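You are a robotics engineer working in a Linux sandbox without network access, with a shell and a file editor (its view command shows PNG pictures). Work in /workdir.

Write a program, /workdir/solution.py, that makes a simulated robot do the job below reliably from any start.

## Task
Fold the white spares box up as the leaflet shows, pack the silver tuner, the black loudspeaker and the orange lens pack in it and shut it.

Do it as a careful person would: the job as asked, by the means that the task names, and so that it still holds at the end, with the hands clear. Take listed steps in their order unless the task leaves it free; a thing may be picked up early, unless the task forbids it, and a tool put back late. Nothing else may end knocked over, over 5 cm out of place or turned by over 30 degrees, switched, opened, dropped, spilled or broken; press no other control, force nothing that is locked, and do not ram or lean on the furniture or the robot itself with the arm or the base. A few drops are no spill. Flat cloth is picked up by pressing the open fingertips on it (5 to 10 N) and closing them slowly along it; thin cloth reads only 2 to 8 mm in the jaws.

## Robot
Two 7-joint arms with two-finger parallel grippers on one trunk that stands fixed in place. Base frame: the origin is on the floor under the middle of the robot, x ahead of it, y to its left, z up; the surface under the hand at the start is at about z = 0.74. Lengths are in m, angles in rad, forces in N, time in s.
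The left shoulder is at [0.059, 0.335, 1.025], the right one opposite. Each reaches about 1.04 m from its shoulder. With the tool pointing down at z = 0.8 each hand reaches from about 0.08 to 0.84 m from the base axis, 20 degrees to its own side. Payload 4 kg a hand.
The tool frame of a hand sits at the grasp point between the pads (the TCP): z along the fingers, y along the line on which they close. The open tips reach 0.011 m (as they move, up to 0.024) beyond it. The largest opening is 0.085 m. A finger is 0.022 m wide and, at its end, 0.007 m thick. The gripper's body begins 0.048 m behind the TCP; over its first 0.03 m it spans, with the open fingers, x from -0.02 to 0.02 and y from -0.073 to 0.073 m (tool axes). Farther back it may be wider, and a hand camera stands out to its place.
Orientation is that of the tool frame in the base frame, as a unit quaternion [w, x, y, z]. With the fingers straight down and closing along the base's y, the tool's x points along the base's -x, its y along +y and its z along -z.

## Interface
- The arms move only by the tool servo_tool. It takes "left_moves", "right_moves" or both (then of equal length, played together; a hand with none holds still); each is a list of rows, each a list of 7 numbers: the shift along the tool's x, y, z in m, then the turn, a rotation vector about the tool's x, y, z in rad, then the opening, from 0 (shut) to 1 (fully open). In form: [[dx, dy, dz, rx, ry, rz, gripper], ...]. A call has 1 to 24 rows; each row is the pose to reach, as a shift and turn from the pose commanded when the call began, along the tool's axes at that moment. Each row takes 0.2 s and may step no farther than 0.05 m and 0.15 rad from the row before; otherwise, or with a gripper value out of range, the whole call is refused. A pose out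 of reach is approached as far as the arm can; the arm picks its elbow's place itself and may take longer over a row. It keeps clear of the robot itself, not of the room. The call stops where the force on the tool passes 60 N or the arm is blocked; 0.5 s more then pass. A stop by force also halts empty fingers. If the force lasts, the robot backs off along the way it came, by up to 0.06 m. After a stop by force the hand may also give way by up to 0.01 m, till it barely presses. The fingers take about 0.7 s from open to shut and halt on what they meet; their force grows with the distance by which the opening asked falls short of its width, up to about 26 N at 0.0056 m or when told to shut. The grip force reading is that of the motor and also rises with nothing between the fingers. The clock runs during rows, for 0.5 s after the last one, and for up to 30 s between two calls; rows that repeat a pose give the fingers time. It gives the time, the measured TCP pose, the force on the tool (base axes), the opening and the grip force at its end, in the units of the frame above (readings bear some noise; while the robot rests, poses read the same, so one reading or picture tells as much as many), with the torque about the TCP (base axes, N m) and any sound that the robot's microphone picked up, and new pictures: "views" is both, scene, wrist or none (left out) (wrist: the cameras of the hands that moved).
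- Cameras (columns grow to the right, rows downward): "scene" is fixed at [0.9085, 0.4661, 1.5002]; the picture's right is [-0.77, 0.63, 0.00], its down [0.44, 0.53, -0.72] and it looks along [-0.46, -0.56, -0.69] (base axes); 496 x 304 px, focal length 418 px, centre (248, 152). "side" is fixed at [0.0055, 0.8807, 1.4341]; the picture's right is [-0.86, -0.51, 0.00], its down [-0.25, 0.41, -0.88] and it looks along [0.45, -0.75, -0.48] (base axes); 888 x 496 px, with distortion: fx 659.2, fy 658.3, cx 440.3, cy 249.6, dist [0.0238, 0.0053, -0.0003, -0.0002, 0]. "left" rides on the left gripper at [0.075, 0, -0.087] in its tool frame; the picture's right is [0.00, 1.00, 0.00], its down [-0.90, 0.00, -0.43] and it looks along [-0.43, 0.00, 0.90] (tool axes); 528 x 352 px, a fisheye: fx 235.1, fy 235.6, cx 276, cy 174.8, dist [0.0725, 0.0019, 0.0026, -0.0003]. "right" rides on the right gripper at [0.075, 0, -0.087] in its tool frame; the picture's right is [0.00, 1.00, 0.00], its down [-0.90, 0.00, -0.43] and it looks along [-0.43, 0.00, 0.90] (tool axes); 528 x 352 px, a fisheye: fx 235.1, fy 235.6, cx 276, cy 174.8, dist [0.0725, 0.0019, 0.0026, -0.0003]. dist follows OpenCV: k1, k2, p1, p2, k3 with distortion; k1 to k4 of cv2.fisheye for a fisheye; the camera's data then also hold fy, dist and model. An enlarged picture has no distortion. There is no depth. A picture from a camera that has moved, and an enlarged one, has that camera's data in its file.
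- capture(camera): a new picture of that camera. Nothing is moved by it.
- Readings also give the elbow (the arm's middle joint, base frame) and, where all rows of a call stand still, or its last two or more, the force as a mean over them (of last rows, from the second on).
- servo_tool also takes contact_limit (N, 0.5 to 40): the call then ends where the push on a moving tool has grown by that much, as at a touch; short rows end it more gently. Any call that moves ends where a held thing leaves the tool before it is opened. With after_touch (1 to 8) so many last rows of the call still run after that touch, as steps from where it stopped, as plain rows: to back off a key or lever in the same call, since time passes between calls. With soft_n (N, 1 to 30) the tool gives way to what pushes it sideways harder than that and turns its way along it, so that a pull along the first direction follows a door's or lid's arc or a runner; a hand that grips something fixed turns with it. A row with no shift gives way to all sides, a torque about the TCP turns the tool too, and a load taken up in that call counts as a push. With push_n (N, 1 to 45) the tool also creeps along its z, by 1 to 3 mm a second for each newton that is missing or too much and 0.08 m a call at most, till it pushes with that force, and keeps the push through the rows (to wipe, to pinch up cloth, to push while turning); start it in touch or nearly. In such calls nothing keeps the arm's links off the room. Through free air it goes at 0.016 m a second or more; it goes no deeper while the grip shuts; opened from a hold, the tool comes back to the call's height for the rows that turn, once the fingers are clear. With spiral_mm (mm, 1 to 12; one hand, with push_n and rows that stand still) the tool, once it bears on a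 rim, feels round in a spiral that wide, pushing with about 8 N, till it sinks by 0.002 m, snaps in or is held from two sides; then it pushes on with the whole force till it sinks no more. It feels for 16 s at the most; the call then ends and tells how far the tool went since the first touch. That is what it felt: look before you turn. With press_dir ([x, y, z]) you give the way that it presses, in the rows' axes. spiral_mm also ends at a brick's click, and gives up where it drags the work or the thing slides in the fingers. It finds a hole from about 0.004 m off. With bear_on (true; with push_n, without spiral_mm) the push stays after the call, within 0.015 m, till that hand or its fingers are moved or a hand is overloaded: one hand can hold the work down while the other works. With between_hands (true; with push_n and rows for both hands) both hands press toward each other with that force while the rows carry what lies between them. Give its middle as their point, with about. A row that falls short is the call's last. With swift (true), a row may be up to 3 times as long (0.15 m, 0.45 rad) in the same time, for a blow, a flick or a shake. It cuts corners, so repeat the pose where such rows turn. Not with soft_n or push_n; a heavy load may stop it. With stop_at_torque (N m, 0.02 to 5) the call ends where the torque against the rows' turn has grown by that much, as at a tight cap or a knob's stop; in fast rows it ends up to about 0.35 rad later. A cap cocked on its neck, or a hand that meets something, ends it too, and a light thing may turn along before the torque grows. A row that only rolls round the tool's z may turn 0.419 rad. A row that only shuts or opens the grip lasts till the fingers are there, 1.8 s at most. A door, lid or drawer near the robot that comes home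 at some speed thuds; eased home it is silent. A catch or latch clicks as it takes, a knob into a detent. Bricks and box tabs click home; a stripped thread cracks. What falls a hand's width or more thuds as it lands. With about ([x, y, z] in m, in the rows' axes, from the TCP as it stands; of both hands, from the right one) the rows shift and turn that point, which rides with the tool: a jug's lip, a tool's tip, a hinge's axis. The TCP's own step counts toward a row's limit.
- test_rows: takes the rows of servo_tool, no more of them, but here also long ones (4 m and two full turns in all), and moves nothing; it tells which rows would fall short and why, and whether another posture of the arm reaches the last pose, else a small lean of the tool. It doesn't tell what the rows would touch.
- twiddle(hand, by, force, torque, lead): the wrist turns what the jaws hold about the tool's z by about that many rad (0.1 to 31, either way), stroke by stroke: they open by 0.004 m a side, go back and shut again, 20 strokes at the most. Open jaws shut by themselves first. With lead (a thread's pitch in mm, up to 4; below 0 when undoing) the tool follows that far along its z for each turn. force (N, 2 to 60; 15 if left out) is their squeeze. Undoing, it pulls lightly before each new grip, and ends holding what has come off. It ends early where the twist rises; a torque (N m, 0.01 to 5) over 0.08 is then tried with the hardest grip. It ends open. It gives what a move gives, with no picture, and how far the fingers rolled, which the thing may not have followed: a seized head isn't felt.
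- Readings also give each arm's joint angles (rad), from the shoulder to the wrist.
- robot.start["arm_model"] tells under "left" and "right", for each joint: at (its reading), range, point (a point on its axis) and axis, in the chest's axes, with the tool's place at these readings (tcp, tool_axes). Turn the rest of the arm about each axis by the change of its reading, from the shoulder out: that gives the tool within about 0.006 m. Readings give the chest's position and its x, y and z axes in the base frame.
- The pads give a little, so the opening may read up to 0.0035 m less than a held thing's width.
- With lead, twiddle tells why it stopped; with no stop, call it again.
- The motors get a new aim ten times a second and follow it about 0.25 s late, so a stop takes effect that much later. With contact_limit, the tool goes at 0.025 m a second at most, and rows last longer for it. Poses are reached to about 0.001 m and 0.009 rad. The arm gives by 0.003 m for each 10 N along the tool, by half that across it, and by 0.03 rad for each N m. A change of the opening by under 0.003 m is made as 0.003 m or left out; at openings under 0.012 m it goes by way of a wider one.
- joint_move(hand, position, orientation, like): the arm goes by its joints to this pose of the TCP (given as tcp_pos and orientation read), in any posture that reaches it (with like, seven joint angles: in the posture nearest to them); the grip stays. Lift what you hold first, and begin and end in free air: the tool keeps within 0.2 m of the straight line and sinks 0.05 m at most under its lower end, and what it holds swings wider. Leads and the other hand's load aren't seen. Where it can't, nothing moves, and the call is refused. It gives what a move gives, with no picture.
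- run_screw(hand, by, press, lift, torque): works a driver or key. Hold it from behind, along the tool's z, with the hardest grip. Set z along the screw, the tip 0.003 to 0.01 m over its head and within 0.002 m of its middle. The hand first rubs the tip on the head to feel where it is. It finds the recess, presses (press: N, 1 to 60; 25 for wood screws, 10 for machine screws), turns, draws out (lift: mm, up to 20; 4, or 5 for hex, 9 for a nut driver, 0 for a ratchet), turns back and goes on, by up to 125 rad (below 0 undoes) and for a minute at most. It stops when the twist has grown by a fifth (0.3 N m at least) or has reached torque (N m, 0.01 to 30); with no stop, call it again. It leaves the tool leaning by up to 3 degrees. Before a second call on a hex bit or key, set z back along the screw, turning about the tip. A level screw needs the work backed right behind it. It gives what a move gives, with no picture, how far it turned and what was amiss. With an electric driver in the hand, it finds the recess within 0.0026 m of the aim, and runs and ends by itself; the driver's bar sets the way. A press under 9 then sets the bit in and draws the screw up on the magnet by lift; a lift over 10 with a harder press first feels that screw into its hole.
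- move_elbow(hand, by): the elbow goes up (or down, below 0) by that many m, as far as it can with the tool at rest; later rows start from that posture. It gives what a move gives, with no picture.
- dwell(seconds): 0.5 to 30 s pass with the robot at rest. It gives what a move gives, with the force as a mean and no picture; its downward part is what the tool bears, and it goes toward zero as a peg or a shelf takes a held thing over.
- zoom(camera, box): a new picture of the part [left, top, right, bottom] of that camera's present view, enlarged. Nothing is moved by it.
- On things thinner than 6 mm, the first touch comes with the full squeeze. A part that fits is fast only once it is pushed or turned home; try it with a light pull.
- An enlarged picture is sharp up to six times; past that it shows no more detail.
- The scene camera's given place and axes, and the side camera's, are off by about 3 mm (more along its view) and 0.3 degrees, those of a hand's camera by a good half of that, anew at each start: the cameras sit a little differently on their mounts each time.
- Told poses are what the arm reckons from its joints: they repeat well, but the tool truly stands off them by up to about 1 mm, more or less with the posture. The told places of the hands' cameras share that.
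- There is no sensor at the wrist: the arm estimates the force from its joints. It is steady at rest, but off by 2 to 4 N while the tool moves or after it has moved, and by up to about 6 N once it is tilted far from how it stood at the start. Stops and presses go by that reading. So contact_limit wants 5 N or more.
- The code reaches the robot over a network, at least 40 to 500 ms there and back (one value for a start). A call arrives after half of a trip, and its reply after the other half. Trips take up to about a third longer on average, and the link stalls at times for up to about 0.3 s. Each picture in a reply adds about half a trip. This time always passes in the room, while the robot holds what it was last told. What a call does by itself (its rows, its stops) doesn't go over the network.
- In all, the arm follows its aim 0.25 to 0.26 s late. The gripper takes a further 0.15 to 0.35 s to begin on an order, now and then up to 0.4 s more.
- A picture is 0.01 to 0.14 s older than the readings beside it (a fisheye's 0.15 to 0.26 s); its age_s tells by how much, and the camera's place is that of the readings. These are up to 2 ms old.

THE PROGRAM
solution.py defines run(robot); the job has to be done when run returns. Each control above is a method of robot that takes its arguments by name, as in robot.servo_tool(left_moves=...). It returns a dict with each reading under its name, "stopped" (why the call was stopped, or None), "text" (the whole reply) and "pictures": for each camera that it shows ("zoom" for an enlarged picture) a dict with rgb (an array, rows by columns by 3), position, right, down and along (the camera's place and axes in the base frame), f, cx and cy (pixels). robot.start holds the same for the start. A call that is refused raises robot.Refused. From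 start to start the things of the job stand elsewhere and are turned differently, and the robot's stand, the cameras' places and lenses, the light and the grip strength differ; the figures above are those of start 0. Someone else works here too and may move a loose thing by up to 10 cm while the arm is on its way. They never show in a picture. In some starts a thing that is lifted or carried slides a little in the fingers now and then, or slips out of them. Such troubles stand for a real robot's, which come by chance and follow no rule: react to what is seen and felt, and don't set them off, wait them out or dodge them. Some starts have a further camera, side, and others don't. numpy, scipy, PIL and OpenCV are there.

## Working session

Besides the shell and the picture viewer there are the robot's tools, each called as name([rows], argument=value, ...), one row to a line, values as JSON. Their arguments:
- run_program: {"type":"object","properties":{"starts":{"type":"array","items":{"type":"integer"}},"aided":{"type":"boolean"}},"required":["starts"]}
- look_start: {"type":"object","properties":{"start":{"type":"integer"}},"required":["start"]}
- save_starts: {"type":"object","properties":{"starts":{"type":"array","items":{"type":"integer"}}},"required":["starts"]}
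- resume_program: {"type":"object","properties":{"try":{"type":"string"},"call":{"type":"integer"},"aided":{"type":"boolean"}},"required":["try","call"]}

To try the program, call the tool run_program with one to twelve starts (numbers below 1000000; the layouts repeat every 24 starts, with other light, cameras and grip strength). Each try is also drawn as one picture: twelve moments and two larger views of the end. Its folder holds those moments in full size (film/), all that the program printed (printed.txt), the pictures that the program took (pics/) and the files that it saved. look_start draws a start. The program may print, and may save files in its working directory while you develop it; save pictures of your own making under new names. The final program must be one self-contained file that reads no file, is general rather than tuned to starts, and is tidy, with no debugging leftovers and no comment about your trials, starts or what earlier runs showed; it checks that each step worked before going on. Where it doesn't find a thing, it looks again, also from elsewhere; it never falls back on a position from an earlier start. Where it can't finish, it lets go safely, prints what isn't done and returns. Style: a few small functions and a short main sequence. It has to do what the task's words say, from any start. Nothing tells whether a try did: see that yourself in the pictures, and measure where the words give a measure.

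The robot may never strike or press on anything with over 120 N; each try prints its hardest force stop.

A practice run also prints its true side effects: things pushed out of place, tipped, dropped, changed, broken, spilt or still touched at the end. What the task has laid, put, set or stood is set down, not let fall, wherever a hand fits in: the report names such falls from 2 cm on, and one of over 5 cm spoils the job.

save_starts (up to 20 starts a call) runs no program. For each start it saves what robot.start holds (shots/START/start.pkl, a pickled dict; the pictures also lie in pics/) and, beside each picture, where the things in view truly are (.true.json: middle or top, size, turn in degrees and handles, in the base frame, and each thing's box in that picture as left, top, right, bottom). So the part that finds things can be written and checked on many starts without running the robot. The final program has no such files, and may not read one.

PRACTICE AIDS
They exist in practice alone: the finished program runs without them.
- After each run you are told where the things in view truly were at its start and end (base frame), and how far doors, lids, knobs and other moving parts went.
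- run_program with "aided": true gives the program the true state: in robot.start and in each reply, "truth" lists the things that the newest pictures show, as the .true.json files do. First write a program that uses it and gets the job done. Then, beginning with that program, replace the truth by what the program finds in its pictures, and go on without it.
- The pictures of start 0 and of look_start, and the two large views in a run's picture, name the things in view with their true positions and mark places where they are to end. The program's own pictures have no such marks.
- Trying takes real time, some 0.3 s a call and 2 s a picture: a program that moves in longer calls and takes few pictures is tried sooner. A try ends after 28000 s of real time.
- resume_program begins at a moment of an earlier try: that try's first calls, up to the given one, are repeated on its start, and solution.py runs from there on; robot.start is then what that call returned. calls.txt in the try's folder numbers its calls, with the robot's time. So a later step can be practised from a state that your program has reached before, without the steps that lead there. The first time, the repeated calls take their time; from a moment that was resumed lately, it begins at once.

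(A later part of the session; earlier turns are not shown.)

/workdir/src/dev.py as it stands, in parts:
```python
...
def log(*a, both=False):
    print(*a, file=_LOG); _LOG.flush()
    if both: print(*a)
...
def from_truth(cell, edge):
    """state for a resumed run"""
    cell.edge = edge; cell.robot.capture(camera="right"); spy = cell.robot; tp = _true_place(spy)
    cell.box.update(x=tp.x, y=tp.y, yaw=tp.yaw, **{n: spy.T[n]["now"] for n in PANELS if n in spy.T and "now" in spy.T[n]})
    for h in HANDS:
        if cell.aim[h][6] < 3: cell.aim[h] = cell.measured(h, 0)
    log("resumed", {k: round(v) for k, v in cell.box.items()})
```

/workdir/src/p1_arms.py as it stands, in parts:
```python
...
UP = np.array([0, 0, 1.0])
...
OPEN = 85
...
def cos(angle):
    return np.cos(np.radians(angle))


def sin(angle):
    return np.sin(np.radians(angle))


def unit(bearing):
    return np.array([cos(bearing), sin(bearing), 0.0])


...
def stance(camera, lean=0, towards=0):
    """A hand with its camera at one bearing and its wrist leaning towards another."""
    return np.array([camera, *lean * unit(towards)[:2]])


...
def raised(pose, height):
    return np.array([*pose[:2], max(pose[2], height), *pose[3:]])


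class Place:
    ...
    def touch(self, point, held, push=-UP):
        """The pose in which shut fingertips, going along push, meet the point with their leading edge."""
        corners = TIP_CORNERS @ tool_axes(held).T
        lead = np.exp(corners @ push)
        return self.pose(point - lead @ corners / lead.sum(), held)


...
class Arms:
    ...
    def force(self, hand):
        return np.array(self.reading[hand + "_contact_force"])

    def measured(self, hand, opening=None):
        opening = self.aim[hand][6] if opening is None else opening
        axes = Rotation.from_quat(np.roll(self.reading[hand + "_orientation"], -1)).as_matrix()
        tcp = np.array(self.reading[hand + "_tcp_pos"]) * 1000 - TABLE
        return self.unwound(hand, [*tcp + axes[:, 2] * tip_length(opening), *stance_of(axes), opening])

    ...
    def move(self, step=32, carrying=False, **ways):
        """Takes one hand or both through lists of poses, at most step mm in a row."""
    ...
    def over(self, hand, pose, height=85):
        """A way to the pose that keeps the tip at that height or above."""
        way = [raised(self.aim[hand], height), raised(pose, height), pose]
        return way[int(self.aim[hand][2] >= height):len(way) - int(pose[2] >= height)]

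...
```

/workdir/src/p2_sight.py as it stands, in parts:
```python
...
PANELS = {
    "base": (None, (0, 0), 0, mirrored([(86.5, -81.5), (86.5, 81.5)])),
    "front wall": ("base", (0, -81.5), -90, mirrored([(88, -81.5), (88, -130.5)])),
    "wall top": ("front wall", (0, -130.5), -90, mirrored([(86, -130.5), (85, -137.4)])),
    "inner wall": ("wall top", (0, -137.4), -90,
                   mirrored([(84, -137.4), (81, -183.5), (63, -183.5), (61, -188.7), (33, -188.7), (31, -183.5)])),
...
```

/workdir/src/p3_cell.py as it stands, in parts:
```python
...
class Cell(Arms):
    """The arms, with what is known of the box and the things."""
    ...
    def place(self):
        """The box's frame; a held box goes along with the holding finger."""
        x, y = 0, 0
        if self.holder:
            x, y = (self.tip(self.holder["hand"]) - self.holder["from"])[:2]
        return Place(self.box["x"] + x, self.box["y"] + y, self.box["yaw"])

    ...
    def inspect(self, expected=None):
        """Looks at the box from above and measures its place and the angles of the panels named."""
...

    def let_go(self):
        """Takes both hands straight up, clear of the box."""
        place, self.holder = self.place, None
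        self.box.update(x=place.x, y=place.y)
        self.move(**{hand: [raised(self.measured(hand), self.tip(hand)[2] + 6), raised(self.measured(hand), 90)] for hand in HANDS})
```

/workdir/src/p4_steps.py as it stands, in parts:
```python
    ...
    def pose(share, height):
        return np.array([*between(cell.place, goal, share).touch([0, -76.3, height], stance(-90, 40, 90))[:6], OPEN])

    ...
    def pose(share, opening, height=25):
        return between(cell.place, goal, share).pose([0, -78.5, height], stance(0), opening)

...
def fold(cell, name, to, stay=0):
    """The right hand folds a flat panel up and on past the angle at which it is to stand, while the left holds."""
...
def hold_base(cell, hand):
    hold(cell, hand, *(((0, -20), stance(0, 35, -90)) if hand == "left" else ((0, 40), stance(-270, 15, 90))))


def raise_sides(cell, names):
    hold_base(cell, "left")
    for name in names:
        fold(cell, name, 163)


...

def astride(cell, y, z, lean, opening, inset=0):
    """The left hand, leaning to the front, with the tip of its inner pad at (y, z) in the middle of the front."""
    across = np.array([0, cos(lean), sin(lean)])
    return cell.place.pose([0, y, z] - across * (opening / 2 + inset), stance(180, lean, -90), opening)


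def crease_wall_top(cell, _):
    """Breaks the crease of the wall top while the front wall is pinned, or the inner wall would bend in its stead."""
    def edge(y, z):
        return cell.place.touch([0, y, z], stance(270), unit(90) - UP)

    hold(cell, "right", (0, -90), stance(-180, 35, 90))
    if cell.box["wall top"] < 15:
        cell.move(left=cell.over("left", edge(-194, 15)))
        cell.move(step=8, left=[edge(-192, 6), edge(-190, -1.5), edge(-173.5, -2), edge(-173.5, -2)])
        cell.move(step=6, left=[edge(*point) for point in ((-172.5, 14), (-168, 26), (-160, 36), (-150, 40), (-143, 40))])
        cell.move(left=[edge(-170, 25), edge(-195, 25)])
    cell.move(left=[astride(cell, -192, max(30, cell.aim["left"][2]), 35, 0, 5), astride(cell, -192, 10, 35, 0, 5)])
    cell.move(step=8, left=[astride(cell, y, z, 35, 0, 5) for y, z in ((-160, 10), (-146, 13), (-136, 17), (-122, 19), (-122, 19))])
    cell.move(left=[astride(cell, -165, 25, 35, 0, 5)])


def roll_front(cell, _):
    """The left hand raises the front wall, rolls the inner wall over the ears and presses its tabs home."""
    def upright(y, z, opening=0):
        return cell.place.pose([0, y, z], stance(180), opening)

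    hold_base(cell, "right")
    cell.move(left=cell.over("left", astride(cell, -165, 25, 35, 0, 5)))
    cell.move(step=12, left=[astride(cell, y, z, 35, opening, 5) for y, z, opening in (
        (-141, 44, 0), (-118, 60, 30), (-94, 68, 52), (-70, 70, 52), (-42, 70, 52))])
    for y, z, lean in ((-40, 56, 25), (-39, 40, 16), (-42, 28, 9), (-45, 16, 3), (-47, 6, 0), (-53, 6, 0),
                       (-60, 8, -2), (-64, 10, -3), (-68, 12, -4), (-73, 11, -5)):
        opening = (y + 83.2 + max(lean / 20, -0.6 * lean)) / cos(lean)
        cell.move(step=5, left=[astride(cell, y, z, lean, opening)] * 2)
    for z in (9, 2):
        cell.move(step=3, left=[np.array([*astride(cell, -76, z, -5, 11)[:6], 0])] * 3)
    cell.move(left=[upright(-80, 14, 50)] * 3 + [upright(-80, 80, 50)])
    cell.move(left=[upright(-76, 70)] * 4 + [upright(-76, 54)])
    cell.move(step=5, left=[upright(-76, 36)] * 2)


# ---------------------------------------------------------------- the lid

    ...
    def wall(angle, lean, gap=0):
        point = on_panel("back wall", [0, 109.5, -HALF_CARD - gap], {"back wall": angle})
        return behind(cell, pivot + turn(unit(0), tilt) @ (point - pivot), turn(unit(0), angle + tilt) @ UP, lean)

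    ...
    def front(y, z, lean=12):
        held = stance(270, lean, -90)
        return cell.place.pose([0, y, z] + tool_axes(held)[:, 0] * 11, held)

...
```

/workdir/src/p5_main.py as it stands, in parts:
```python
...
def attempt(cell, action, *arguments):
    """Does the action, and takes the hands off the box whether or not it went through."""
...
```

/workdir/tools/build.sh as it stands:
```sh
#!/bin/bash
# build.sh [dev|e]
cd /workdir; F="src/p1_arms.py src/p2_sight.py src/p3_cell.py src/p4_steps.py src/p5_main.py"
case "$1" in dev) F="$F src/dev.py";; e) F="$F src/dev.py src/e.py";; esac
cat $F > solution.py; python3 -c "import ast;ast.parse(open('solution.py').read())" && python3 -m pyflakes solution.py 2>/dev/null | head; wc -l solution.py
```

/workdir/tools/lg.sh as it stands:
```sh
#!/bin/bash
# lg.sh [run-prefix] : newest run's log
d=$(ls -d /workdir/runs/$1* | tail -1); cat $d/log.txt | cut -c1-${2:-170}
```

```bash
cd /workdir && sh tools/lg.sh | tail -n +4 | sed 's/ R\[[^ ]*F\[[-0-9]*,[-0-9]*,3[0-9]\].*t0//'
```

```text
[4] 191s hold:695: L[1,-270,150]F[0,-1,-3]w0 R[1,-96,79]F[1,2,2]w0 box[0,1,1]y0t0 
[5] FIT confirm:500 q0.80 at 561.4,-169.8,180.8 err 1.8,2.0,0.0 
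[6] 194s press:566: L[1,-270,151]F[0,-1,-3]w0 
[7] 196s press:568: L[1,-270,151]F[0,-1,-3]w0 
[9] 205s crease_wall_top:735: L[-1,-205,17]F[2,-3,-1]w0 
[10] 207s crease_wall_top:736: L[-2,-195,0]F[2,-14,3]w0 
[11] 211s crease_wall_top:737: L[-1,-156,40]F[1,-4,-3]w0 IW=11 WT=65 
[12] 212s crease_wall_top:738: L[-1,-206,26]F[0,0,-2]w0 IW=1 WT=30 
[13] 216s crease_wall_top:739: L[-1,-197,9]F[1,2,-3]w0 
[14] 219s crease_wall_top:740: L[-1,-131,16]F[2,-5,-3]w0 IW=8 WT=97 
[15] 220s crease_wall_top:741: L[-1,-169,24]F[1,1,-2]w0 IW=1 WT=48 
[16] 222s let_go:575: L[-1,-169,91]F[2,1,-3]w0 R[3,-96,89]F[0,1,2]w0 box[2,2,2]y0t0 
[17] 227s inspect:487: L[0,-270,151]F[1,0,-1]w0 R[26,70,220]F[-2,1,0]w0 box[2,2,2]y0t0 
[18] FIT inspect:489 q0.75 at 560.1,-173.7,180.6 err 1.9,0.1,-0.1 WT 32(48) 
[19] 232s hold:695: L[0,-272,151]F[1,0,-1]w0 R[1,29,77]F[0,1,1]w0 box[2,0,2]y0t0 
[20] FIT confirm:500 q0.74 at 559.1,-172.7,180.6 err 0.9,1.1,-0.1 
[21] 235s press:566: L[0,-272,152]F[1,0,-1]w0 
[22] 236s press:568: L[0,-272,152]F[1,0,-1]w0 
[23] 242s roll_front:750: L[-2,-175,27]F[3,-7,4]w0 WT=42 
[24] 245s roll_front:751: L[-1,-68,54]F[1,-3,-3]w53 R[2,29,4]F[0,1,29]w0 box[1,0,1]y0t0 IW=8 WT=130 FW=8 
[25] 247s roll_front:756: L[-1,-63,48]F[-1,-2,-1]w49 WT=135 FW=4 
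[26] 248s roll_front:756: L[-1,-61,36]F[1,0,0]w46 WT=144 FW=-0 FFE=89 
[27] 250s roll_front:756: L[-1,-63,27]F[1,-2,0]w42 WT=150 FFE=93 NFE=93 
[28] 251s roll_front:756: L[-2,-64,18]F[0,1,0]w38 WT=157 FFE=98 NFE=99 
[29] 253s roll_front:756: L[-1,-64,12]F[1,-1,4]w36 IW=14 FFE=106 NFE=107 
[30] 254s roll_front:756: L[-1,-67,11]F[1,0,3]w31 
[31] 256s roll_front:756: L[-2,-72,12]F[3,1,1]w25 FFE=105 NFE=105 
[32] 257s roll_front:756: L[-1,-75,13]F[2,0,-1]w21 IW=11 FFE=103 NFE=103 
[33] 258s roll_front:756: L[-1,-77,15]F[2,-2,-1]w18 IW=8 FFE=99 NFE=99 
[34] 260s roll_front:756: L[-2,-80,14]F[-1,1,-2]w13 
[35] 261s roll_front:758: L[-1,-80,14]F[0,0,3]w0 IW=12 FFE=104 NFE=104 
[36] 263s roll_front:758: L[-1,-79,8]F[2,1,4]w0 R[2,29,4]F[0,1,29]w0 box[1,0,1]y0t0 IW=22 WT=155 FFE=110 NFE=110 
[37] 265s roll_front:759: L[-1,-81,82]F[0,0,-1]w50 IW=8 WT=94 FFE=87 NFE=90 
[38] 267s roll_front:760: L[-1,-76,55]F[0,-1,-2]w0 R[2,29,4]F[0,1,29]w0 box[1,0,1]y0t0 
[39] 269s roll_front:761: L[-2,-76,37]F[1,-1,-2]w0 
[40] 271s let_go:575: L[-3,-76,91]F[0,2,-3]w0 R[3,29,90]F[-1,2,0]w0 box[2,0,1]y0t0 

[41] 276s inspect:487: L[1,-270,150]F[0,-1,-3]w0 R[25,90,220]F[-1,1,0]w0 box[2,0,1]y0t0 
[42] FIT inspect:489 q0.49 at 558.6,-173.0,180.6 err 0.8,1.8,-0.1 FW 24(1) 
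[43] 279s inspect:487: L[1,-270,151]F[-1,-1,-2]w0 R[25,90,220]F[-1,1,1]w0 box[0,3,1]y0t0 
[44] FIT inspect:489 q0.50 at 558.5,-173.5,180.6 err 0.7,1.3,-0.1 FW 26(1) 
[45] 281s inspect:487: L[1,-270,151]F[-1,-1,-2]w0 R[25,90,220]F[-1,1,1]w0 box[0,3,1]y0t0 
[46] FIT inspect:489 q0.50 at 558.5,-173.5,180.6 err 0.7,1.3,-0.1 FW 26(1) 
```

```bash
cd /workdir && python3 - <<'E'
p='src/p4_steps.py'; s=open(p).read()
s=s.replace('''astride(cell, -165, 25, 35, 0, 5)))
    cell.move(step=12, left=[astride(cell, y, z, 35, opening, 5) for y, z, opening in (
        (-141, 44, 0), (-118, 60, 30), (-94, 68, 52), (-70, 70, 52), (-42, 70, 52))])''','''astride(cell, -190, 14, 35, 0, 5)))
    cell.move(step=12, left=[astride(cell, y, z, 35, opening, 5) for y, z, opening in (
        (-143, 14, 0), (-134, 30, 0), (-120, 48, 0), (-102, 61, 30), (-80, 67, 52), (-42, 70, 52))])''')
s=s.replace("cell.move(left=[astride(cell, -165, 25, 35, 0, 5)])","cell.move(left=[astride(cell, -190, 19, 35, 0, 5)])")
open(p,'w').write(s)
E
cat > src/e.py <<'E'
def run(robot):
    cell = Cell(robot); from_truth(cell, 400); cell.mounting["right"] = np.array([0.45, -0.32, 1.6])
    attempt(cell, roll_front, None)
    log(cell.sounds)
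    cell.box.update({"front wall": 90, "wall top": 88, "inner wall": 90, **{n: 90 for n in PANELS if "ear" in n.split() or "side" in n}})
    try: cell.inspect({"front wall": 90})
    except Unfinished: pass
E
sh tools/build.sh e
```

```text
969 solution.py
```

resume_program(try="078_start1", call=103, aided=true)

```text
start 1: the program ran to its end; ended at 282 s after 29 calls; force stops 0; side effects: none; picture: runs/079_start1/film.png
truly, at the start (base frame, m): white spares box middle [0.618, -0.093, 0.741], turned 133.0 degrees; silver tuner middle [0.617, 0.163, 0.748], turned 37.0 degrees; white spares box inside top [0.617, -0.094, 0.743], turned 133.0 degrees; black loudspeaker middle [0.713, 0.167, 0.749], turned 62.0 degrees; orange lens pack middle [0.5, 0.091, 0.75], turned -46.0 degrees; black panel frame middle [0.516, 0.415, 0.744], turned -90.0 degrees; white spares box right front ear middle [0.622, 0.062, 0.741], turned to -0.0 degrees (shut 90.0, open 0.0); white spares box right back ear middle [0.465, -0.083, 0.741], turned to 0.0 degrees (shut 90.0, open 0.0); white spares box right lid wing middle [0.395, -0.162, 0.741], turned to 0.0 degrees (shut 90.0, open 0.0); white spares box right side middle [0.543, -0.011, 0.741], turned to 0.0 degrees (shut 90.0, open 0.0); white spares box back wall middle [0.54, -0.165, 0.741], turned to -0.0 degrees (shut 90.0, open 0.0); white spares box lid middle [0.466, -0.234, 0.741], turned to 0.0 degrees (shut 90.0, open 0.0); small diffuser middle [0.696, 0.405, 0.761], turned -90.0 degrees; white spares box lid flap middle [0.396, -0.299, 0.741], turned to 0.0 degrees (shut 90.0, open 0.0); white spares box left lid wing middle [0.533, -0.31, 0.741], turned to 0.0 degrees (shut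 90.0, open 0.0); white spares box left back ear middle [0.616, -0.246, 0.741], turned to 0.0 degrees (shut 90.0, open 0.0)
truly, at the end (base frame, m): white spares box middle [0.558, -0.174, 0.741], turned -179.0 degrees; silver tuner middle [0.617, 0.163, 0.748], turned 37.0 degrees; white spares box inside top [0.558, -0.176, 0.743], turned -179.0 degrees; black loudspeaker middle [0.713, 0.167, 0.749], turned 62.0 degrees; orange lens pack middle [0.5, 0.091, 0.75], turned -46.0 degrees; white spares box inner wall middle [0.556, -0.049, 0.773], turned to 8.0 degrees (shut 90.0, open 0.0); white spares box right back ear middle [0.496, -0.255, 0.77], turned to 86.1 degrees (shut 90.0, open 0.0); white spares box wall top middle [0.556, -0.044, 0.746], turned to 92.9 degrees (shut 90.0, open 0.0); white spares box left back ear middle [0.622, -0.252, 0.77], turned to 88.6 degrees (shut 90.0, open 0.0); white spares box front wall middle [0.557, -0.068, 0.742], turned to 1.0 degrees (shut 90.0, open 0.0); white spares box right side middle [0.468, -0.175, 0.766], turned to 81.9 degrees (shut 90.0, open 0.0); white spares box back wall middle [0.559, -0.281, 0.742], turned to 0.1 degrees (shut 90.0, open 0.0); white spares box left front ear middle [0.618, -0.094, 0.77], turned to 87.0 degrees (shut 90.0, open 0.0); white spares box right front ear middle [0.496, -0.097, 0.77], turned to 90.1 degrees (shut 90.0, open 0.0); white spares box left side middle [0.648, -0.173, 0.766], turned to 81.5 degrees (shut 90.0, open 0.0); white spares box lid middle [0.561, -0.382, 0.742], turned to -0.2 degrees (shut 90.0, open 0.0)
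truly, parts that move: white spares box right front ear turns from 90 (shut) to 0 (open) degrees: -0 at the start, -0 to 109.9 on the way, 90.1 at the end; white spares box right back ear turns from 90 (shut) to 0 (open) degrees: 0 at the start, 0 to 86.2 on the way, 86.1 at the end; white spares box right lid wing turns from 90 (shut) to 0 (open) degrees: 0 at the start, 0 to 0 on the way, 0 at the end; white spares box right side turns from 90 (shut) to 0 (open) degrees: 0 at the start, 0 to 82.7 on the way, 81.9 at the end; white spares box back wall turns from 90 (shut) to 0 (open) degrees: -0 at the start, -0.6 to 0.3 on the way, 0.1 at the end; white spares box lid turns from 90 (shut) to 0 (open) degrees: 0 at the start, -0.3 to 0.1 on the way, -0.2 at the end; white spares box lid flap turns from 90 (shut) to 0 (open) degrees: 0 at the start, 0 to 0 on the way, 0 at the end; white spares box left lid wing turns from 90 (shut) to 0 (open) degrees: 0 at the start, 0 to 0 on the way, 0 at the end
```

```bash
cd /workdir && sh tools/lg.sh | tail -n +4 | sed 's/ R\[[^ ]*F\[[-0-9]*,[-0-9]*,[23][0-9]\].*t0//'
```

```text
[4] 235s press:566: L[-2,-272,152]F[1,0,-2]w0 
[5] 236s press:568: L[-2,-272,151]F[1,0,-2]w0 
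[6] 242s roll_front:750: L[1,-194,12]F[2,1,-3]w0 
[7] 246s roll_front:751: L[2,-68,53]F[2,-2,-3]w53 IW=8 WT=131 FW=8 
[8] 247s roll_front:756: L[2,-63,47]F[1,-1,-2]w49 WT=136 FW=4 
[9] 249s roll_front:756: L[2,-61,35]F[0,-1,-1]w46 WT=145 FW=0 FFE=90 
[10] 250s roll_front:756: L[1,-63,26]F[0,1,1]w42 WT=151 FFE=94 NFE=94 
[11] 252s roll_front:756: L[2,-64,17]F[0,0,2]w38 WT=158 FFE=100 NFE=100 
[12] 254s roll_front:756: L[2,-64,10]F[2,-2,5]w36 IW=17 WT=156 FFE=108 NFE=108 
[13] 255s roll_front:756: L[2,-67,9]F[1,0,5]w30 IW=18 
[14] 256s roll_front:756: L[2,-72,10]F[2,0,1]w24 IW=17 
[15] 258s roll_front:756: L[3,-74,12]F[1,0,1]w21 IW=13 FFE=105 NFE=105 
[16] 259s roll_front:756: L[1,-78,13]F[1,-3,-1]w18 IW=11 FFE=100 NFE=100 
[17] 261s roll_front:756: L[2,-80,14]F[1,-3,1]w14 
[18] 262s roll_front:758: L[1,-80,13]F[0,1,3]w0 IW=14 FFE=106 NFE=106 
[19] 264s roll_front:758: L[1,-79,8]F[0,1,5]w0 IW=22 FFE=110 NFE=110 
[20] 266s roll_front:759: L[2,-80,80]F[1,-1,-4]w50 IW=8 WT=93 FFE=87 NFE=90 
[21] 268s roll_front:760: L[1,-76,54]F[1,0,-1]w0 
[22] 270s roll_front:761: L[2,-76,36]F[0,-1,-4]w0 
[23] 272s let_go:575: L[4,-77,88]F[0,-1,-2]w0 R[0,31,89]F[0,1,0]w0 box[0,0,1]y0t0 

[24] 278s inspect:487: L[2,-270,150]F[0,0,-2]w0 R[24,90,219]F[0,2,0]w0 box[0,0,1]y0t0 
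[25] FIT inspect:489 q0.50 at 558.9,-172.9,180.7 err 0.9,1.3,-0.0 FW 21(1) 
[26] 280s inspect:487: L[1,-270,150]F[1,-1,-3]w0 R[24,90,220]F[0,0,1]w0 box[0,2,1]y0t0 
[27] FIT inspect:489 q0.47 at 558.5,-172.0,180.7 err 0.5,2.2,-0.0 FW 24(1) 
[28] 282s inspect:487: L[1,-270,149]F[1,-1,-3]w0 R[25,90,220]F[1,1,0]w0 box[0,2,1]y0t0 
[29] FIT inspect:489 q0.48 at 558.5,-172.0,180.7 err 0.5,2.2,-0.0 FW 24(1) 
```

```bash
cd /workdir
python3 - <<'E'
p='src/p4_steps.py'; s=open(p).read()
a=s.index("def astride(cell"); b=s.index("# ---------------------------------------------------------------- the lid")
s=s[:a]+'''def astride(cell, y, z, lean, opening, inset=0):
    """The left hand, leaning to the front, with the tip of its inner pad at (y, z) in the middle of the front."""
    across = np.array([0, cos(lean), sin(lean)])
    return cell.place.pose([0, y, z] - across * (opening / 2 + inset), stance(180, lean, -90), opening)


def raise_front(cell):
    """The left hand lifts the free edge by friction, then gets under it and raises the front wall."""
    def edge(y, z):
        return cell.place.touch([0, y, z], stance(270), unit(90) - UP)

    if cell.box["front wall"] < 25:
        cell.move(left=cell.over("left", edge(-194, 15)))
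        cell.move(step=8, left=[edge(-192, 6), edge(-190, -1.5), edge(-173.5, -2), edge(-173.5, -2)])
        cell.move(step=6, left=[edge(*point) for point in ((-172.5, 14), (-168, 26), (-160, 36), (-153, 39))])
        cell.move(left=[edge(-175, 25), edge(-195, 25), astride(cell, -192, 25, 35, 0, 5), astride(cell, -192, 10, 35, 0, 5)])
    else:
        cell.move(left=cell.over("left", astride(cell, -160, 10, 35, 0, 5)))
    cell.move(step=10, left=[astride(cell, y, z, 35, opening, 5) for y, z, opening in (
        (-160, 10, 0), (-152, 24, 0), (-141, 46, 0), (-118, 64, 30), (-94, 70, 52), (-70, 72, 52), (-42, 70, 52))])


def roll_front(cell, _):
    """The left hand rolls the inner wall over the ears and holds it there while the right one presses its tabs home."""
    def on_fold(height):
        return cell.place.touch([62, -77, height], stance(-270, 35, 0))

    hold_base(cell, "right")
    raise_front(cell)
    for y, z, lean in ((-40, 56, 25), (-39, 40, 16), (-42, 28, 9), (-45, 16, 3), (-47, 6, 0), (-53, 6, 0),
                       (-60, 8, -2), (-64, 10, -3), (-68, 12, -4), (-73, 11, -5)):
        opening = (y + 83.2 + max(lean / 20, -0.6 * lean)) / cos(lean)
        cell.move(step=5, left=[astride(cell, y, z, lean, opening)] * 2)
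    try:
        cell.move(left=[astride(cell, -77, 9, -5, 8)] * 3)
        cell.release()
        cell.move(right=[raised(cell.aim["right"], 80), cell.place.pose([62, 30, 80], stance(-270, 35, 0)), on_fold(75), on_fold(58)])
        for depth in (45, 38, 31, 24, 17):
            cell.move(step=4, right=[on_fold(depth)] * 2)
            if cell.force("right")[2] > 34:
                break
    finally:
        cell.move(right=[raised(cell.measured("right"), 80), cell.place.pose([62, 60, 90], stance(-270, 25, 0))])
        cell.move(left=[cell.place.pose([0, -80, 14], stance(180), 50)] * 3)


'''+s[b:]
s=s.replace("fold(cell, name, 163)","fold(cell, name, 160)")
open(p,'w').write(s)
p='src/p3_cell.py'; s=open(p).read()
s=s.replace('''    def let_go(self):
        """Takes both hands straight up, clear of the box."""
        place, self.holder = self.place, None
        self.box.update(x=place.x, y=place.y)
''','''    def release(self):
        """From now on the box no longer goes along with the finger that held it."""
        place, self.holder = self.place, None
        self.box.update(x=place.x, y=place.y)

    def let_go(self):
        """Takes both hands straight up, clear of the box."""
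        self.release()
''')
open(p,'w').write(s)
E
sh tools/build.sh e
```

```text
977 solution.py
```

resume_program(try="071_start1", call=85, aided=true)

```text
start 1: the program ran to its end; ended at 257 s after 32 calls; force stops 0; side effects: none; picture: runs/080_start1/film.png
truly, at the start (base frame, m): white spares box middle [0.618, -0.093, 0.741], turned 133.0 degrees; silver tuner middle [0.617, 0.163, 0.748], turned 37.0 degrees; white spares box inside top [0.617, -0.094, 0.743], turned 133.0 degrees; black loudspeaker middle [0.713, 0.167, 0.749], turned 62.0 degrees; orange lens pack middle [0.5, 0.091, 0.75], turned -46.0 degrees; black panel frame middle [0.516, 0.415, 0.744], turned -90.0 degrees; white spares box right front ear middle [0.622, 0.062, 0.741], turned to -0.0 degrees (shut 90.0, open 0.0); white spares box right back ear middle [0.465, -0.083, 0.741], turned to 0.0 degrees (shut 90.0, open 0.0); white spares box right lid wing middle [0.395, -0.162, 0.741], turned to 0.0 degrees (shut 90.0, open 0.0); white spares box right side middle [0.543, -0.011, 0.741], turned to 0.0 degrees (shut 90.0, open 0.0); white spares box back wall middle [0.54, -0.165, 0.741], turned to -0.0 degrees (shut 90.0, open 0.0); white spares box lid middle [0.466, -0.234, 0.741], turned to 0.0 degrees (shut 90.0, open 0.0); small diffuser middle [0.696, 0.405, 0.761], turned -90.0 degrees; white spares box lid flap middle [0.396, -0.299, 0.741], turned to 0.0 degrees (shut 90.0, open 0.0); white spares box left lid wing middle [0.533, -0.31, 0.741], turned to 0.0 degrees (shut 90.0, open 0.0); white spares box left back ear middle [0.616, -0.246, 0.741], turned to 0.0 degrees (shut 90.0, open 0.0)
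truly, at the end (base frame, m): white spares box middle [0.56, -0.19, 0.741], turned -179.0 degrees; silver tuner middle [0.617, 0.163, 0.748], turned 37.0 degrees; white spares box inside top [0.56, -0.192, 0.743], turned -179.0 degrees; black loudspeaker middle [0.713, 0.167, 0.749], turned 62.0 degrees; orange lens pack middle [0.5, 0.091, 0.75], turned -46.0 degrees; white spares box right back ear middle [0.501, -0.271, 0.767], turned to 86.0 degrees (shut 90.0, open 0.0); white spares box inner wall middle [0.559, -0.091, 0.808], turned to 14.8 degrees (shut 90.0, open 0.0); white spares box wall top middle [0.559, -0.079, 0.784], turned to 50.7 degrees (shut 90.0, open 0.0); white spares box left back ear middle [0.621, -0.268, 0.767], turned to 88.4 degrees (shut 90.0, open 0.0); white spares box right side middle [0.472, -0.191, 0.766], turned to 87.4 degrees (shut 90.0, open 0.0); white spares box back wall middle [0.561, -0.296, 0.741], turned to 0.0 degrees (shut 90.0, open 0.0); white spares box front wall middle [0.559, -0.093, 0.761], turned to 52.1 degrees (shut 90.0, open 0.0); white spares box left side middle [0.648, -0.189, 0.766], turned to 87.4 degrees (shut 90.0, open 0.0); white spares box left front ear middle [0.617, -0.109, 0.767], turned to 87.0 degrees (shut 90.0, open 0.0); white spares box right front ear middle [0.501, -0.112, 0.767], turned to 89.2 degrees (shut 90.0, open 0.0); white spares box lid middle [0.563, -0.397, 0.741], turned to 0.0 degrees (shut 90.0, open 0.0)
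truly, parts that move: white spares box right front ear turns from 90 (shut) to 0 (open) degrees: -0 at the start, -0 to 109.7 on the way, 89.2 at the end; white spares box right back ear turns from 90 (shut) to 0 (open) degrees: 0 at the start, 0 to 86.2 on the way, 86 at the end; white spares box right lid wing turns from 90 (shut) to 0 (open) degrees: 0 at the start, 0 to 0.1 on the way, 0.1 at the end; white spares box right side turns from 90 (shut) to 0 (open) degrees: 0 at the start, 0 to 90 on the way, 87.4 at the end; white spares box back wall turns from 90 (shut) to 0 (open) degrees: -0 at the start, -1.3 to 0.2 on the way, 0 at the end; white spares box lid turns from 90 (shut) to 0 (open) degrees: 0 at the start, -0.3 to 0.1 on the way, 0 at the end; white spares box lid flap turns from 90 (shut) to 0 (open) degrees: 0 at the start, 0 to 0 on the way, 0 at the end; white spares box left lid wing turns from 90 (shut) to 0 (open) degrees: 0 at the start, 0 to 0 on the way, 0 at the end
```

```bash
cd /workdir && sh tools/lg.sh | tail -n +6 | sed 's/ R\[[^ ]*,[45]\]F\[[-0-9]*,[-0-9]*,[23][0-9]\].*t0//'
```

```text
[7] 204s raise_front:738: L[-1,-205,15]F[0,-1,-2]w0 
[8] 206s raise_front:739: L[-1,-195,0]F[3,-15,3]w0 
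[9] 209s raise_front:740: L[-2,-169,40]F[0,-6,1]w0 IW=24 WT=39 
[10] 214s raise_front:741: L[-1,-197,8]F[1,0,-3]w0 IW=8 WT=16 
[11] 218s raise_front:744: L[-1,-68,54]F[-1,-3,-2]w55 IW=18 WT=36 FW=92 FFE=109 NFE=110 
[12] 221s roll_front:758: L[-1,-62,49]F[0,0,3]w53 IW=20 WT=48 FFE=106 NFE=106 
[13] 222s roll_front:758: L[-1,-60,43]F[1,-4,10]w51g10 IW=24 WT=56 NFE=104 
[14] 224s roll_front:758: L[-2,-63,32]F[0,-3,8]w50g5 IW=20 WT=58 
[15] 225s roll_front:758: L[-2,-64,22]F[-1,-3,5]w52g4 FFE=102 NFE=102 
   > stopped in row 3 (left hand): the held thing left the tool; the commanded pose is now the measured one
[17] 228s roll_front:758: L[-2,-65,12]F[-1,-3,7]w54 IW=32 
[18] 229s roll_front:758: L[-1,-67,11]F[-2,-1,5]w57 
[19] 230s roll_front:758: L[-1,-71,11]F[-1,0,4]w55 IW=31 WT=62 FW=88 FFE=96 NFE=96 FS=84 
[20] 232s roll_front:758: L[-1,-73,12]F[-1,1,3]w52 WT=66 NS=84 FW=84 FFE=92 NFE=92 
[21] 233s roll_front:758: L[-1,-76,14]F[-1,0,2]w51 WT=68 FW=81 FFE=88 NFE=88 
[22] 234s roll_front:758: L[-1,-77,14]F[-3,3,4]w52 
[23] 236s roll_front:760: L[-1,-79,12]F[-2,2,4]w52 WT=73 NS=86 FW=79 FS=86 
[24] 239s roll_front:762: L[0,-79,11]F[0,-1,4]w52 R[57,-77,61]F[-1,1,1]w0 box[1,0,1]y0t0 IW=28 WT=76 
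[25] 241s roll_front:764: L[0,-80,10]F[-1,-2,4]w51 R[56,-79,54]F[2,2,13]w0 box[1,0,2]y0t0 IW=22 WT=86 NS=89 FW=77 FS=89 
[26] 243s roll_front:764: L[-1,-81,10]F[0,-2,4]w52 R[56,-80,53]F[7,3,25]w0 box[1,0,2]y0t1 IW=18 WT=90 
[27] 244s roll_front:764: L[-1,-82,10]F[0,-4,3]w52 R[56,-81,53]F[10,3,40]w0 box[1,0,4]y0t2 IW=16 
[28] 246s roll_front:768: L[-1,-80,11]F[0,-2,3]w51 R[62,59,90]F[-1,1,1]w0 box[1,0,2]y0t0 IW=20 WT=88 
[29] 248s roll_front:769: L[0,-79,15]F[-2,-1,2]w58 R[62,59,89]F[-1,0,1]w0 box[1,0,1]y0t0 
[30] 251s let_go:579: L[0,-80,89]F[1,-1,-1]w50 R[62,58,89]F[0,1,0]w0 box[1,16,1]y0t0 IW=15 WT=51 NS=87 FW=52 FS=87 

[31] 256s inspect:487: L[0,-270,148]F[2,1,-2]w0 R[26,90,218]F[0,0,-1]w0 box[1,16,1]y0t0 
[32] FIT inspect:489 q0.60 at 561.0,-188.9,180.6 err 1.0,0.9,-0.1 FW 32(52) 
```

```bash
cd /workdir
python3 - <<'E'
p='src/p4_steps.py'; s=open(p).read()
s=s.replace("(-94, 70, 52), (-70, 72, 52), (-42, 70, 52))])","(-94, 72, 52), (-68, 76, 52), (-52, 73, 52))])")
s=s.replace("((-40, 56, 25), (-39, 40, 16),","((-45, 62, 30), (-41, 51, 24), (-40, 40, 16),")
s=s.replace("fold(cell, name, 160)","fold(cell, name, 163)")
open(p,'w').write(s)
E
cat > src/e.py <<'E'
def run(robot):
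    cell = Cell(robot); from_truth(cell, 400); cell.mounting["right"] = np.array([0.45, -0.32, 1.6])
    ears = {n: -35 for n in PANELS if "ear" in n.split()}
    attempt(cell, raise_sides, ["near side", "far side"])
    cell.inspect({"near side": 87, "far side": 87, **ears})
    attempt(cell, turn_back_ears, ["near back ear", "far back ear"])
    cell.inspect({"near back ear": 87, "far back ear": 87})
    attempt(cell, turn_front_ears, ["near front ear", "far front ear"])
    cell.inspect({"near front ear": 87, "far front ear": 87})
    attempt(cell, roll_front, None)
    log(cell.sounds)
    cell.box.update({"front wall": 90, "wall top": 88, "inner wall": 90, **{n: 90 for n in PANELS if "ear" in n.split() or "side" in n}})
    try: cell.inspect({"front wall": 90})
    except Unfinished: pass
E
sh tools/build.sh e
```

```text
984 solution.py
```

resume_program(try="069_start1", call=27, aided=true)

```text
start 1: the program crashed; ended at 265 s after 89 calls; force stops 1, the hardest at 60 N; side effects: sb box front is still touched; sb box inner is still touched; sb box roll is still touched; picture: runs/081_start1/film.png
truly, at the start (base frame, m): white spares box middle [0.618, -0.093, 0.741], turned 133.0 degrees; silver tuner middle [0.617, 0.163, 0.748], turned 37.0 degrees; white spares box inside top [0.617, -0.094, 0.743], turned 133.0 degrees; black loudspeaker middle [0.713, 0.167, 0.749], turned 62.0 degrees; orange lens pack middle [0.5, 0.091, 0.75], turned -46.0 degrees; black panel frame middle [0.516, 0.415, 0.744], turned -90.0 degrees; white spares box right front ear middle [0.622, 0.062, 0.741], turned to -0.0 degrees (shut 90.0, open 0.0); white spares box right back ear middle [0.465, -0.083, 0.741], turned to 0.0 degrees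 (shut 90.0, open 0.0); white spares box right lid wing middle [0.395, -0.162, 0.741], turned to 0.0 degrees (shut 90.0, open 0.0); white spares box right side middle [0.543, -0.011, 0.741], turned to 0.0 degrees (shut 90.0, open 0.0); white spares box back wall middle [0.54, -0.165, 0.741], turned to -0.0 degrees (shut 90.0, open 0.0); white spares box lid middle [0.466, -0.234, 0.741], turned to 0.0 degrees (shut 90.0, open 0.0); small diffuser middle [0.696, 0.405, 0.761], turned -90.0 degrees; white spares box lid flap middle [0.396, -0.299, 0.741], turned to 0.0 degrees (shut 90.0, open 0.0); white spares box left lid wing middle [0.533, -0.31, 0.741], turned to 0.0 degrees (shut 90.0, open 0.0); white spares box left back ear middle [0.616, -0.246, 0.741], turned to 0.0 degrees (shut 90.0, open 0.0)
truly, at the end (base frame, m): white spares box middle [0.363, -0.438, 0.852], turned -40.0 degrees; silver tuner middle [0.617, 0.163, 0.748], turned 37.0 degrees; white spares box inside top [0.363, -0.436, 0.851], turned -40.0 degrees; black loudspeaker middle [0.713, 0.167, 0.749], turned 62.0 degrees; orange lens pack middle [0.5, 0.091, 0.75], turned -46.0 degrees; white spares box inner wall middle [0.423, -0.464, 0.921], turned to 61.7 degrees (shut 90.0, open 0.0); white spares box wall top middle [0.422, -0.485, 0.936], turned to 45.0 degrees (shut 90.0, open 0.0); white spares box front wall middle [0.4, -0.491, 0.922], turned to 62.4 degrees (shut 90.0, open 0.0); white spares box right front ear middle [0.432, -0.506, 0.873], turned to 92.5 degrees (shut 90.0, open 0.0); white spares box left front ear middle [0.366, -0.452, 0.95], turned to 91.1 degrees (shut 90.0, open 0.0); white spares box right side middle [0.432, -0.466, 0.801], turned to 89.3 degrees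 (shut 90.0, open 0.0); white spares box left side middle [0.332, -0.384, 0.917], turned to 90.1 degrees (shut 90.0, open 0.0); white spares box right back ear middle [0.399, -0.397, 0.765], turned to 86.3 degrees (shut 90.0, open 0.0); white spares box left back ear middle [0.331, -0.342, 0.844], turned to 87.7 degrees (shut 90.0, open 0.0); white spares box back wall middle [0.339, -0.364, 0.779], turned to 0.2 degrees (shut 90.0, open 0.0); white spares box lid middle [0.318, -0.293, 0.71], turned to 0.3 degrees (shut 90.0, open 0.0)
truly, parts that move: white spares box right front ear turns from 90 (shut) to 0 (open) degrees: -0 at the start, -78.6 to 169.5 on the way, 92.5 at the end; white spares box right back ear turns from 90 (shut) to 0 (open) degrees: 0 at the start, -78.5 to 167.6 on the way, 86.3 at the end; white spares box right lid wing turns from 90 (shut) to 0 (open) degrees: 0 at the start, 0 to 0.1 on the way, 0.1 at the end; white spares box right side turns from 90 (shut) to 0 (open) degrees: 0 at the start, 0 to 161 on the way, 89.3 at the end; white spares box back wall turns from 90 (shut) to 0 (open) degrees: -0 at the start, -0.7 to 11.8 on the way, 0.2 at the end; white spares box lid turns from 90 (shut) to 0 (open) degrees: 0 at the start, -0.8 to 10.4 on the way, 0.3 at the end; white spares box lid flap turns from 90 (shut) to 0 (open) degrees: 0 at the start, 0 to 0 on the way, 0 at the end; white spares box left lid wing turns from 90 (shut) to 0 (open) degrees: 0 at the start, 0 to 0.1 on the way, 0.1 at the end
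Traceback (most recent call last):
  File "solution.py", line 983, in run
    try: cell.inspect({"front wall": 90})
         ~~~~~~~~~~~~^^^^^^^^^^^^^^^^^^^^
  File "solution.py", line 487, in inspect
    self.move(left=self.over("left", self.aside()), right=self.over("right", self.overlook()))
    ~~~~~~~~~^^^^^^^^^^^^^^^^^^^^^^^^^^^^^^^^^^^^^^^^^^^^^^^^^^^^^^^^^^^^^^^^^^^^^^^^^^^^^^^^^
  File "solution.py", line 934, in f
    try: r = old(self, *a, **k)
             ~~~^^^^^^^^^^^^^^^
  File "solution.py", line 195, in move
    raise Trouble(stopped or "a pose is out of reach")
<run_path>.Trouble: stopped in row 10 (right hand): the force on the tool passed its limit at 60 N (the readings are from after the stop); the commanded pose is now the measured one
```

```bash
cd /workdir && sh tools/lg.sh | tail -n +6 | grep -E "=|FIT|>|heard|roll_front" | sed -E 's/ R\[[^ ]*,[45]\]F\[[-0-9]*,[-0-9]*,[23][0-9]\].*t0//; s/ L\[[^ ]*,[45]\]F\[[-0-9]*,[-0-9]*,[23][0-9]\]w0//'
```

```text
[9] 69s crack:673: R[133,14,33]F[22,2,15]w0 box[0,0,1]y1t0 NS=43 
[10] 71s crack:675: R[154,12,7]F[-1,1,0]w0 box[0,0,1]y1t0 NS=18 
[11] 75s fold:647: R[64,6,25]F[14,3,22]w0 box[0,0,1]y1t0 NBE=-21 NFE=-21 NS=146 
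[12] 76s seek:204: R[59,6,15]F[12,6,20]w0 box[0,0,1]y1t0 NBE=-77 NFE=-78 NS=161 
[15] 81s fold:653: R[106,6,71]F[0,1,1]w0 box[-1,0,1]y1t0 NBE=-42 NFE=-42 NS=90 
[18] 88s crack:666: L[2,-15,4]F[8,-2,42]w0 R[-147,12,3]F[-20,-1,1]w0 box[0,0,1]y1t0 FS=4 
[19] 89s crack:666: L[2,-15,4]F[8,-3,42]w0 R[-147,12,0]F[-20,0,1]w0 box[0,0,1]y-0t0 FS=1 
[20] 91s crack:673: L[2,-15,4]F[8,-3,42]w0 R[-128,12,38]F[-12,1,7]w0 box[0,0,1]y-0t0 FS=54 
[21] 93s crack:675: R[-155,11,6]F[0,2,0]w0 box[0,0,1]y-0t0 FS=24 
[22] 97s fold:647: R[-68,6,27]F[-5,3,16]w0 box[0,0,1]y-0t0 FFE=-11 FBE=-11 FS=141 
[23] 98s seek:204: R[-64,6,22]F[-7,5,24]w0 box[0,0,1]y-0t0 FFE=-36 FBE=-36 FS=150 
[24] 99s seek:204: R[-61,6,15]F[-7,7,23]w0 box[0,0,1]y-0t0 FFE=-78 FBE=-78 FS=161 
[26] 103s fold:653: R[-108,5,71]F[0,1,1]w0 box[0,0,1]y-0t0 FFE=-40 FBE=-40 FS=89 
[29] FIT inspect:489 q0.74 at 562.4,-171.9,180.2 err 1.0,0.5,-0.2 NS 89(90) FS 87(89) NFE -38(-42) NBE -41(-42) FFE -39(-40) FBE -40(-40) 
[31] FIT confirm:500 q0.73 at 562.4,-171.9,180.2 err 1.0,0.5,-0.2 
[35] 124s sweep_ear:694: R[67,46,10]F[-1,2,1]w0 box[1,0,1]y-0t0 NBE=168 NS=86 
[36] 126s sweep_ear:695: R[45,92,80]F[0,1,0]w0 box[1,0,1]y-0t0 NBE=87 
[38] 133s sweep_ear:694: R[-68,45,10]F[1,2,1]w0 box[0,0,1]y-0t0 FBE=170 FS=84 
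[39] 135s sweep_ear:695: R[-46,91,80]F[0,1,0]w0 box[0,1,1]y-0t0 FBE=89 
[42] FIT inspect:489 q0.70 at 560.7,-171.3,180.3 err 1.1,0.1,-0.0 NBE 84(87) FBE 87(89) 
[44] FIT confirm:500 q0.62 at 560.2,-170.8,180.3 err 0.6,0.6,-0.0 
[48] 159s sweep_ear:694: L[68,-45,11]F[1,-1,-1]w0 NFE=170 
[49] 161s sweep_ear:695: L[47,-92,80]F[0,-1,-3]w0 NFE=92 
[51] 169s sweep_ear:694: L[-67,-45,11]F[1,-1,-1]w0 FFE=168 
[52] 172s sweep_ear:695: L[-45,-92,81]F[-1,1,-2]w0 FFE=90 
[55] FIT inspect:489 q0.70 at 559.7,-171.5,180.3 err 0.3,0.9,-0.0 NFE 84(92) FFE 84(90) 
[57] FIT confirm:500 q0.56 at 559.7,-172.0,180.3 err 0.3,0.4,-0.0 
[63] 202s raise_front:740: L[-1,-171,43]F[1,-10,5]w0 IW=32 WT=28 
[64] 207s raise_front:741: L[0,-197,9]F[0,1,-3]w0 IW=12 WT=11 
[65] 211s raise_front:744: L[1,-78,57]F[1,-3,-2]w54 IW=24 WT=25 FW=91 NFE=99 FFE=95 
[66] 213s roll_front:758: L[1,-65,54]F[0,-1,2]w49 IW=29 WT=36 NFE=101 
[67] 215s roll_front:758: L[1,-62,46]F[1,-3,3]w51 WT=55 FFE=97 
[68] 216s roll_front:758: L[1,-60,41]F[3,-1,6]w50g5 IW=32 WT=63 NFE=98 
[69] 218s roll_front:758: L[1,-62,30]F[1,0,5]w46 WT=91 NFE=93 FFE=93 NS=90 FS=90 
[70] 220s roll_front:758: L[1,-64,22]F[0,-1,8]w43g5 IW=44 WT=98 
[71] 222s roll_front:758: L[0,-65,15]F[3,-3,11]w42g8 IW=58 NFE=91 FFE=91 
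[72] 224s roll_front:758: L[0,-65,14]F[1,1,9]w42g12 NFE=90 FFE=90 
[73] 225s roll_front:758: L[0,-66,15]F[-1,5,4]w40g10 
[74] 227s roll_front:758: L[0,-68,19]F[2,4,4]w37g13 IW=60 
[75] 229s roll_front:758: L[0,-70,23]F[0,3,7]w32g14 
[76] 231s roll_front:758: L[0,-73,27]F[3,-2,16]w21g11 
[77] 232s roll_front:760: L[0,-74,27]F[3,0,16]w20g19 
[78] 236s roll_front:762: L[0,-74,27]F[4,-1,17]w20g19 R[56,-76,61]F[-1,1,0]w0 box[0,0,1]y-0t0 IW=62 WT=96 
[79] 238s roll_front:764: L[0,-74,27]F[3,-1,18]w20g19 R[55,-76,53]F[0,2,12]w0 box[0,0,1]y-0t0 
[80] 239s roll_front:764: L[0,-74,26]F[3,-1,17]w20g19 R[55,-76,53]F[5,5,27]w0 box[0,0,1]y-0t0 
[81] 241s roll_front:764: L[0,-74,26]F[2,-1,16]w20g18 R[55,-76,53]F[8,7,40]w0 box[0,0,1]y-0t0 
[82] 243s roll_front:768: L[-1,-74,26]F[3,-1,16]w20g18 R[62,62,91]F[0,1,1]w0 box[0,0,1]y-0t0 
[83] 246s roll_front:769: L[1,-81,14]F[0,-2,-2]w50 R[62,62,90]F[-2,0,0]w0 box[2,-17,1]y-0t0 IW=46 WT=77 FW=82 
[84] 248s let_go:579: L[3,-82,90]F[-1,0,-2]w51 R[61,63,90]F[-1,1,0]w0 box[3,-26,56]y-0t15 WT=72 FW=73 BW=4 
[85] 253s inspect:487: L[2,-270,152]F[3,1,1]w50g24 R[25,91,220]F[-1,1,0]w0 box[89,-267,127]y-153t68 IW=77 WT=41 FW=46 BW=-1 NFE=92 FFE=87 
[86] FIT inspect:489 q0.00 at 603.7,-648.8,200.3 err 134.1,-742.6,148.0 FW 90(46) 
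[87] 260s inspect:487: L[2,-272,151]F[1,1,-3]w50g24 R[25,90,221]F[-1,1,2]w0 box[86,-286,129]y-154t62 IW=80 FW=52 BW=12 NFE=98 FFE=96 L=10 
[88] FIT inspect:489 q0.08 at 111.0,-746.0,255.3 err -181.2,-527.2,-138.2 FW 126(52) 
   > left hand out of reach, approached as far as the arm can: row 9 (row 9: joint 4 at its end (1 is at the shoulder); short by 0.022 m and 0.052 rad)
   > stopped in row 10 (right hand): the force on the tool passed its limit at 60 N (the readings are from after the stop); the commanded pose is now the measured one
```

```bash
cd /workdir
python3 - <<'E'
p='src/p4_steps.py'; s=open(p).read()
s=s.replace("(-94, 72, 52), (-68, 76, 52), (-52, 73, 52))])","(-94, 72, 52), (-68, 76, 52), (-50, 74, 52))])")
a=s.index("    for y, z, lean in ((-45, 62"); b=s.index("        opening = (y + 83.2")
s=s[:a]+'''    for y, z, lean in ((-48, 60, 35), (-48, 48, 33), (-51, 37, 25), (-57, 28, 14), (-54, 19, 6), (-50, 11, 2), (-49, 4, 0),
                       (-54, 6, 0), (-60, 8, -2), (-64, 10, -3), (-68, 12, -4), (-73, 11, -5)):
'''+s[b:]
s=s.replace("cell.place.pose([0, -80, 14], stance(180), 50)] * 3)","cell.place.pose([0, -78, 12], stance(180), OPEN)] * 4)")
open(p,'w').write(s)
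E
cat > src/e.py <<'E'
def run(robot):
    cell = Cell(robot); from_truth(cell, 400); cell.mounting["right"] = np.array([0.45, -0.32, 1.6])
    attempt(cell, roll_front, None)
    log(cell.sounds)
    cell.box.update({"front wall": 90, "wall top": 88, "inner wall": 90, **{n: 90 for n in PANELS if "ear" in n.split() or "side" in n}})
    try: cell.inspect({"front wall": 90})
    except Unfinished: pass
E
sh tools/build.sh e; cat > tools/l2.sh <<'E'
#!/bin/bash
sh /workdir/tools/lg.sh "$1" | grep -E "=|FIT|THING|>|heard|EXC|${2:-xxxx}" | sed -E 's/ R\[[^ ]*,[45]\]F\[[-0-9]*,[-0-9]*,[23][0-9]\].*t0//; s/ L\[[^ ]*,[45]\]F\[[-0-9]*,[-0-9]*,[234][0-9]\]w0//'
E
```

```text
977 solution.py
```

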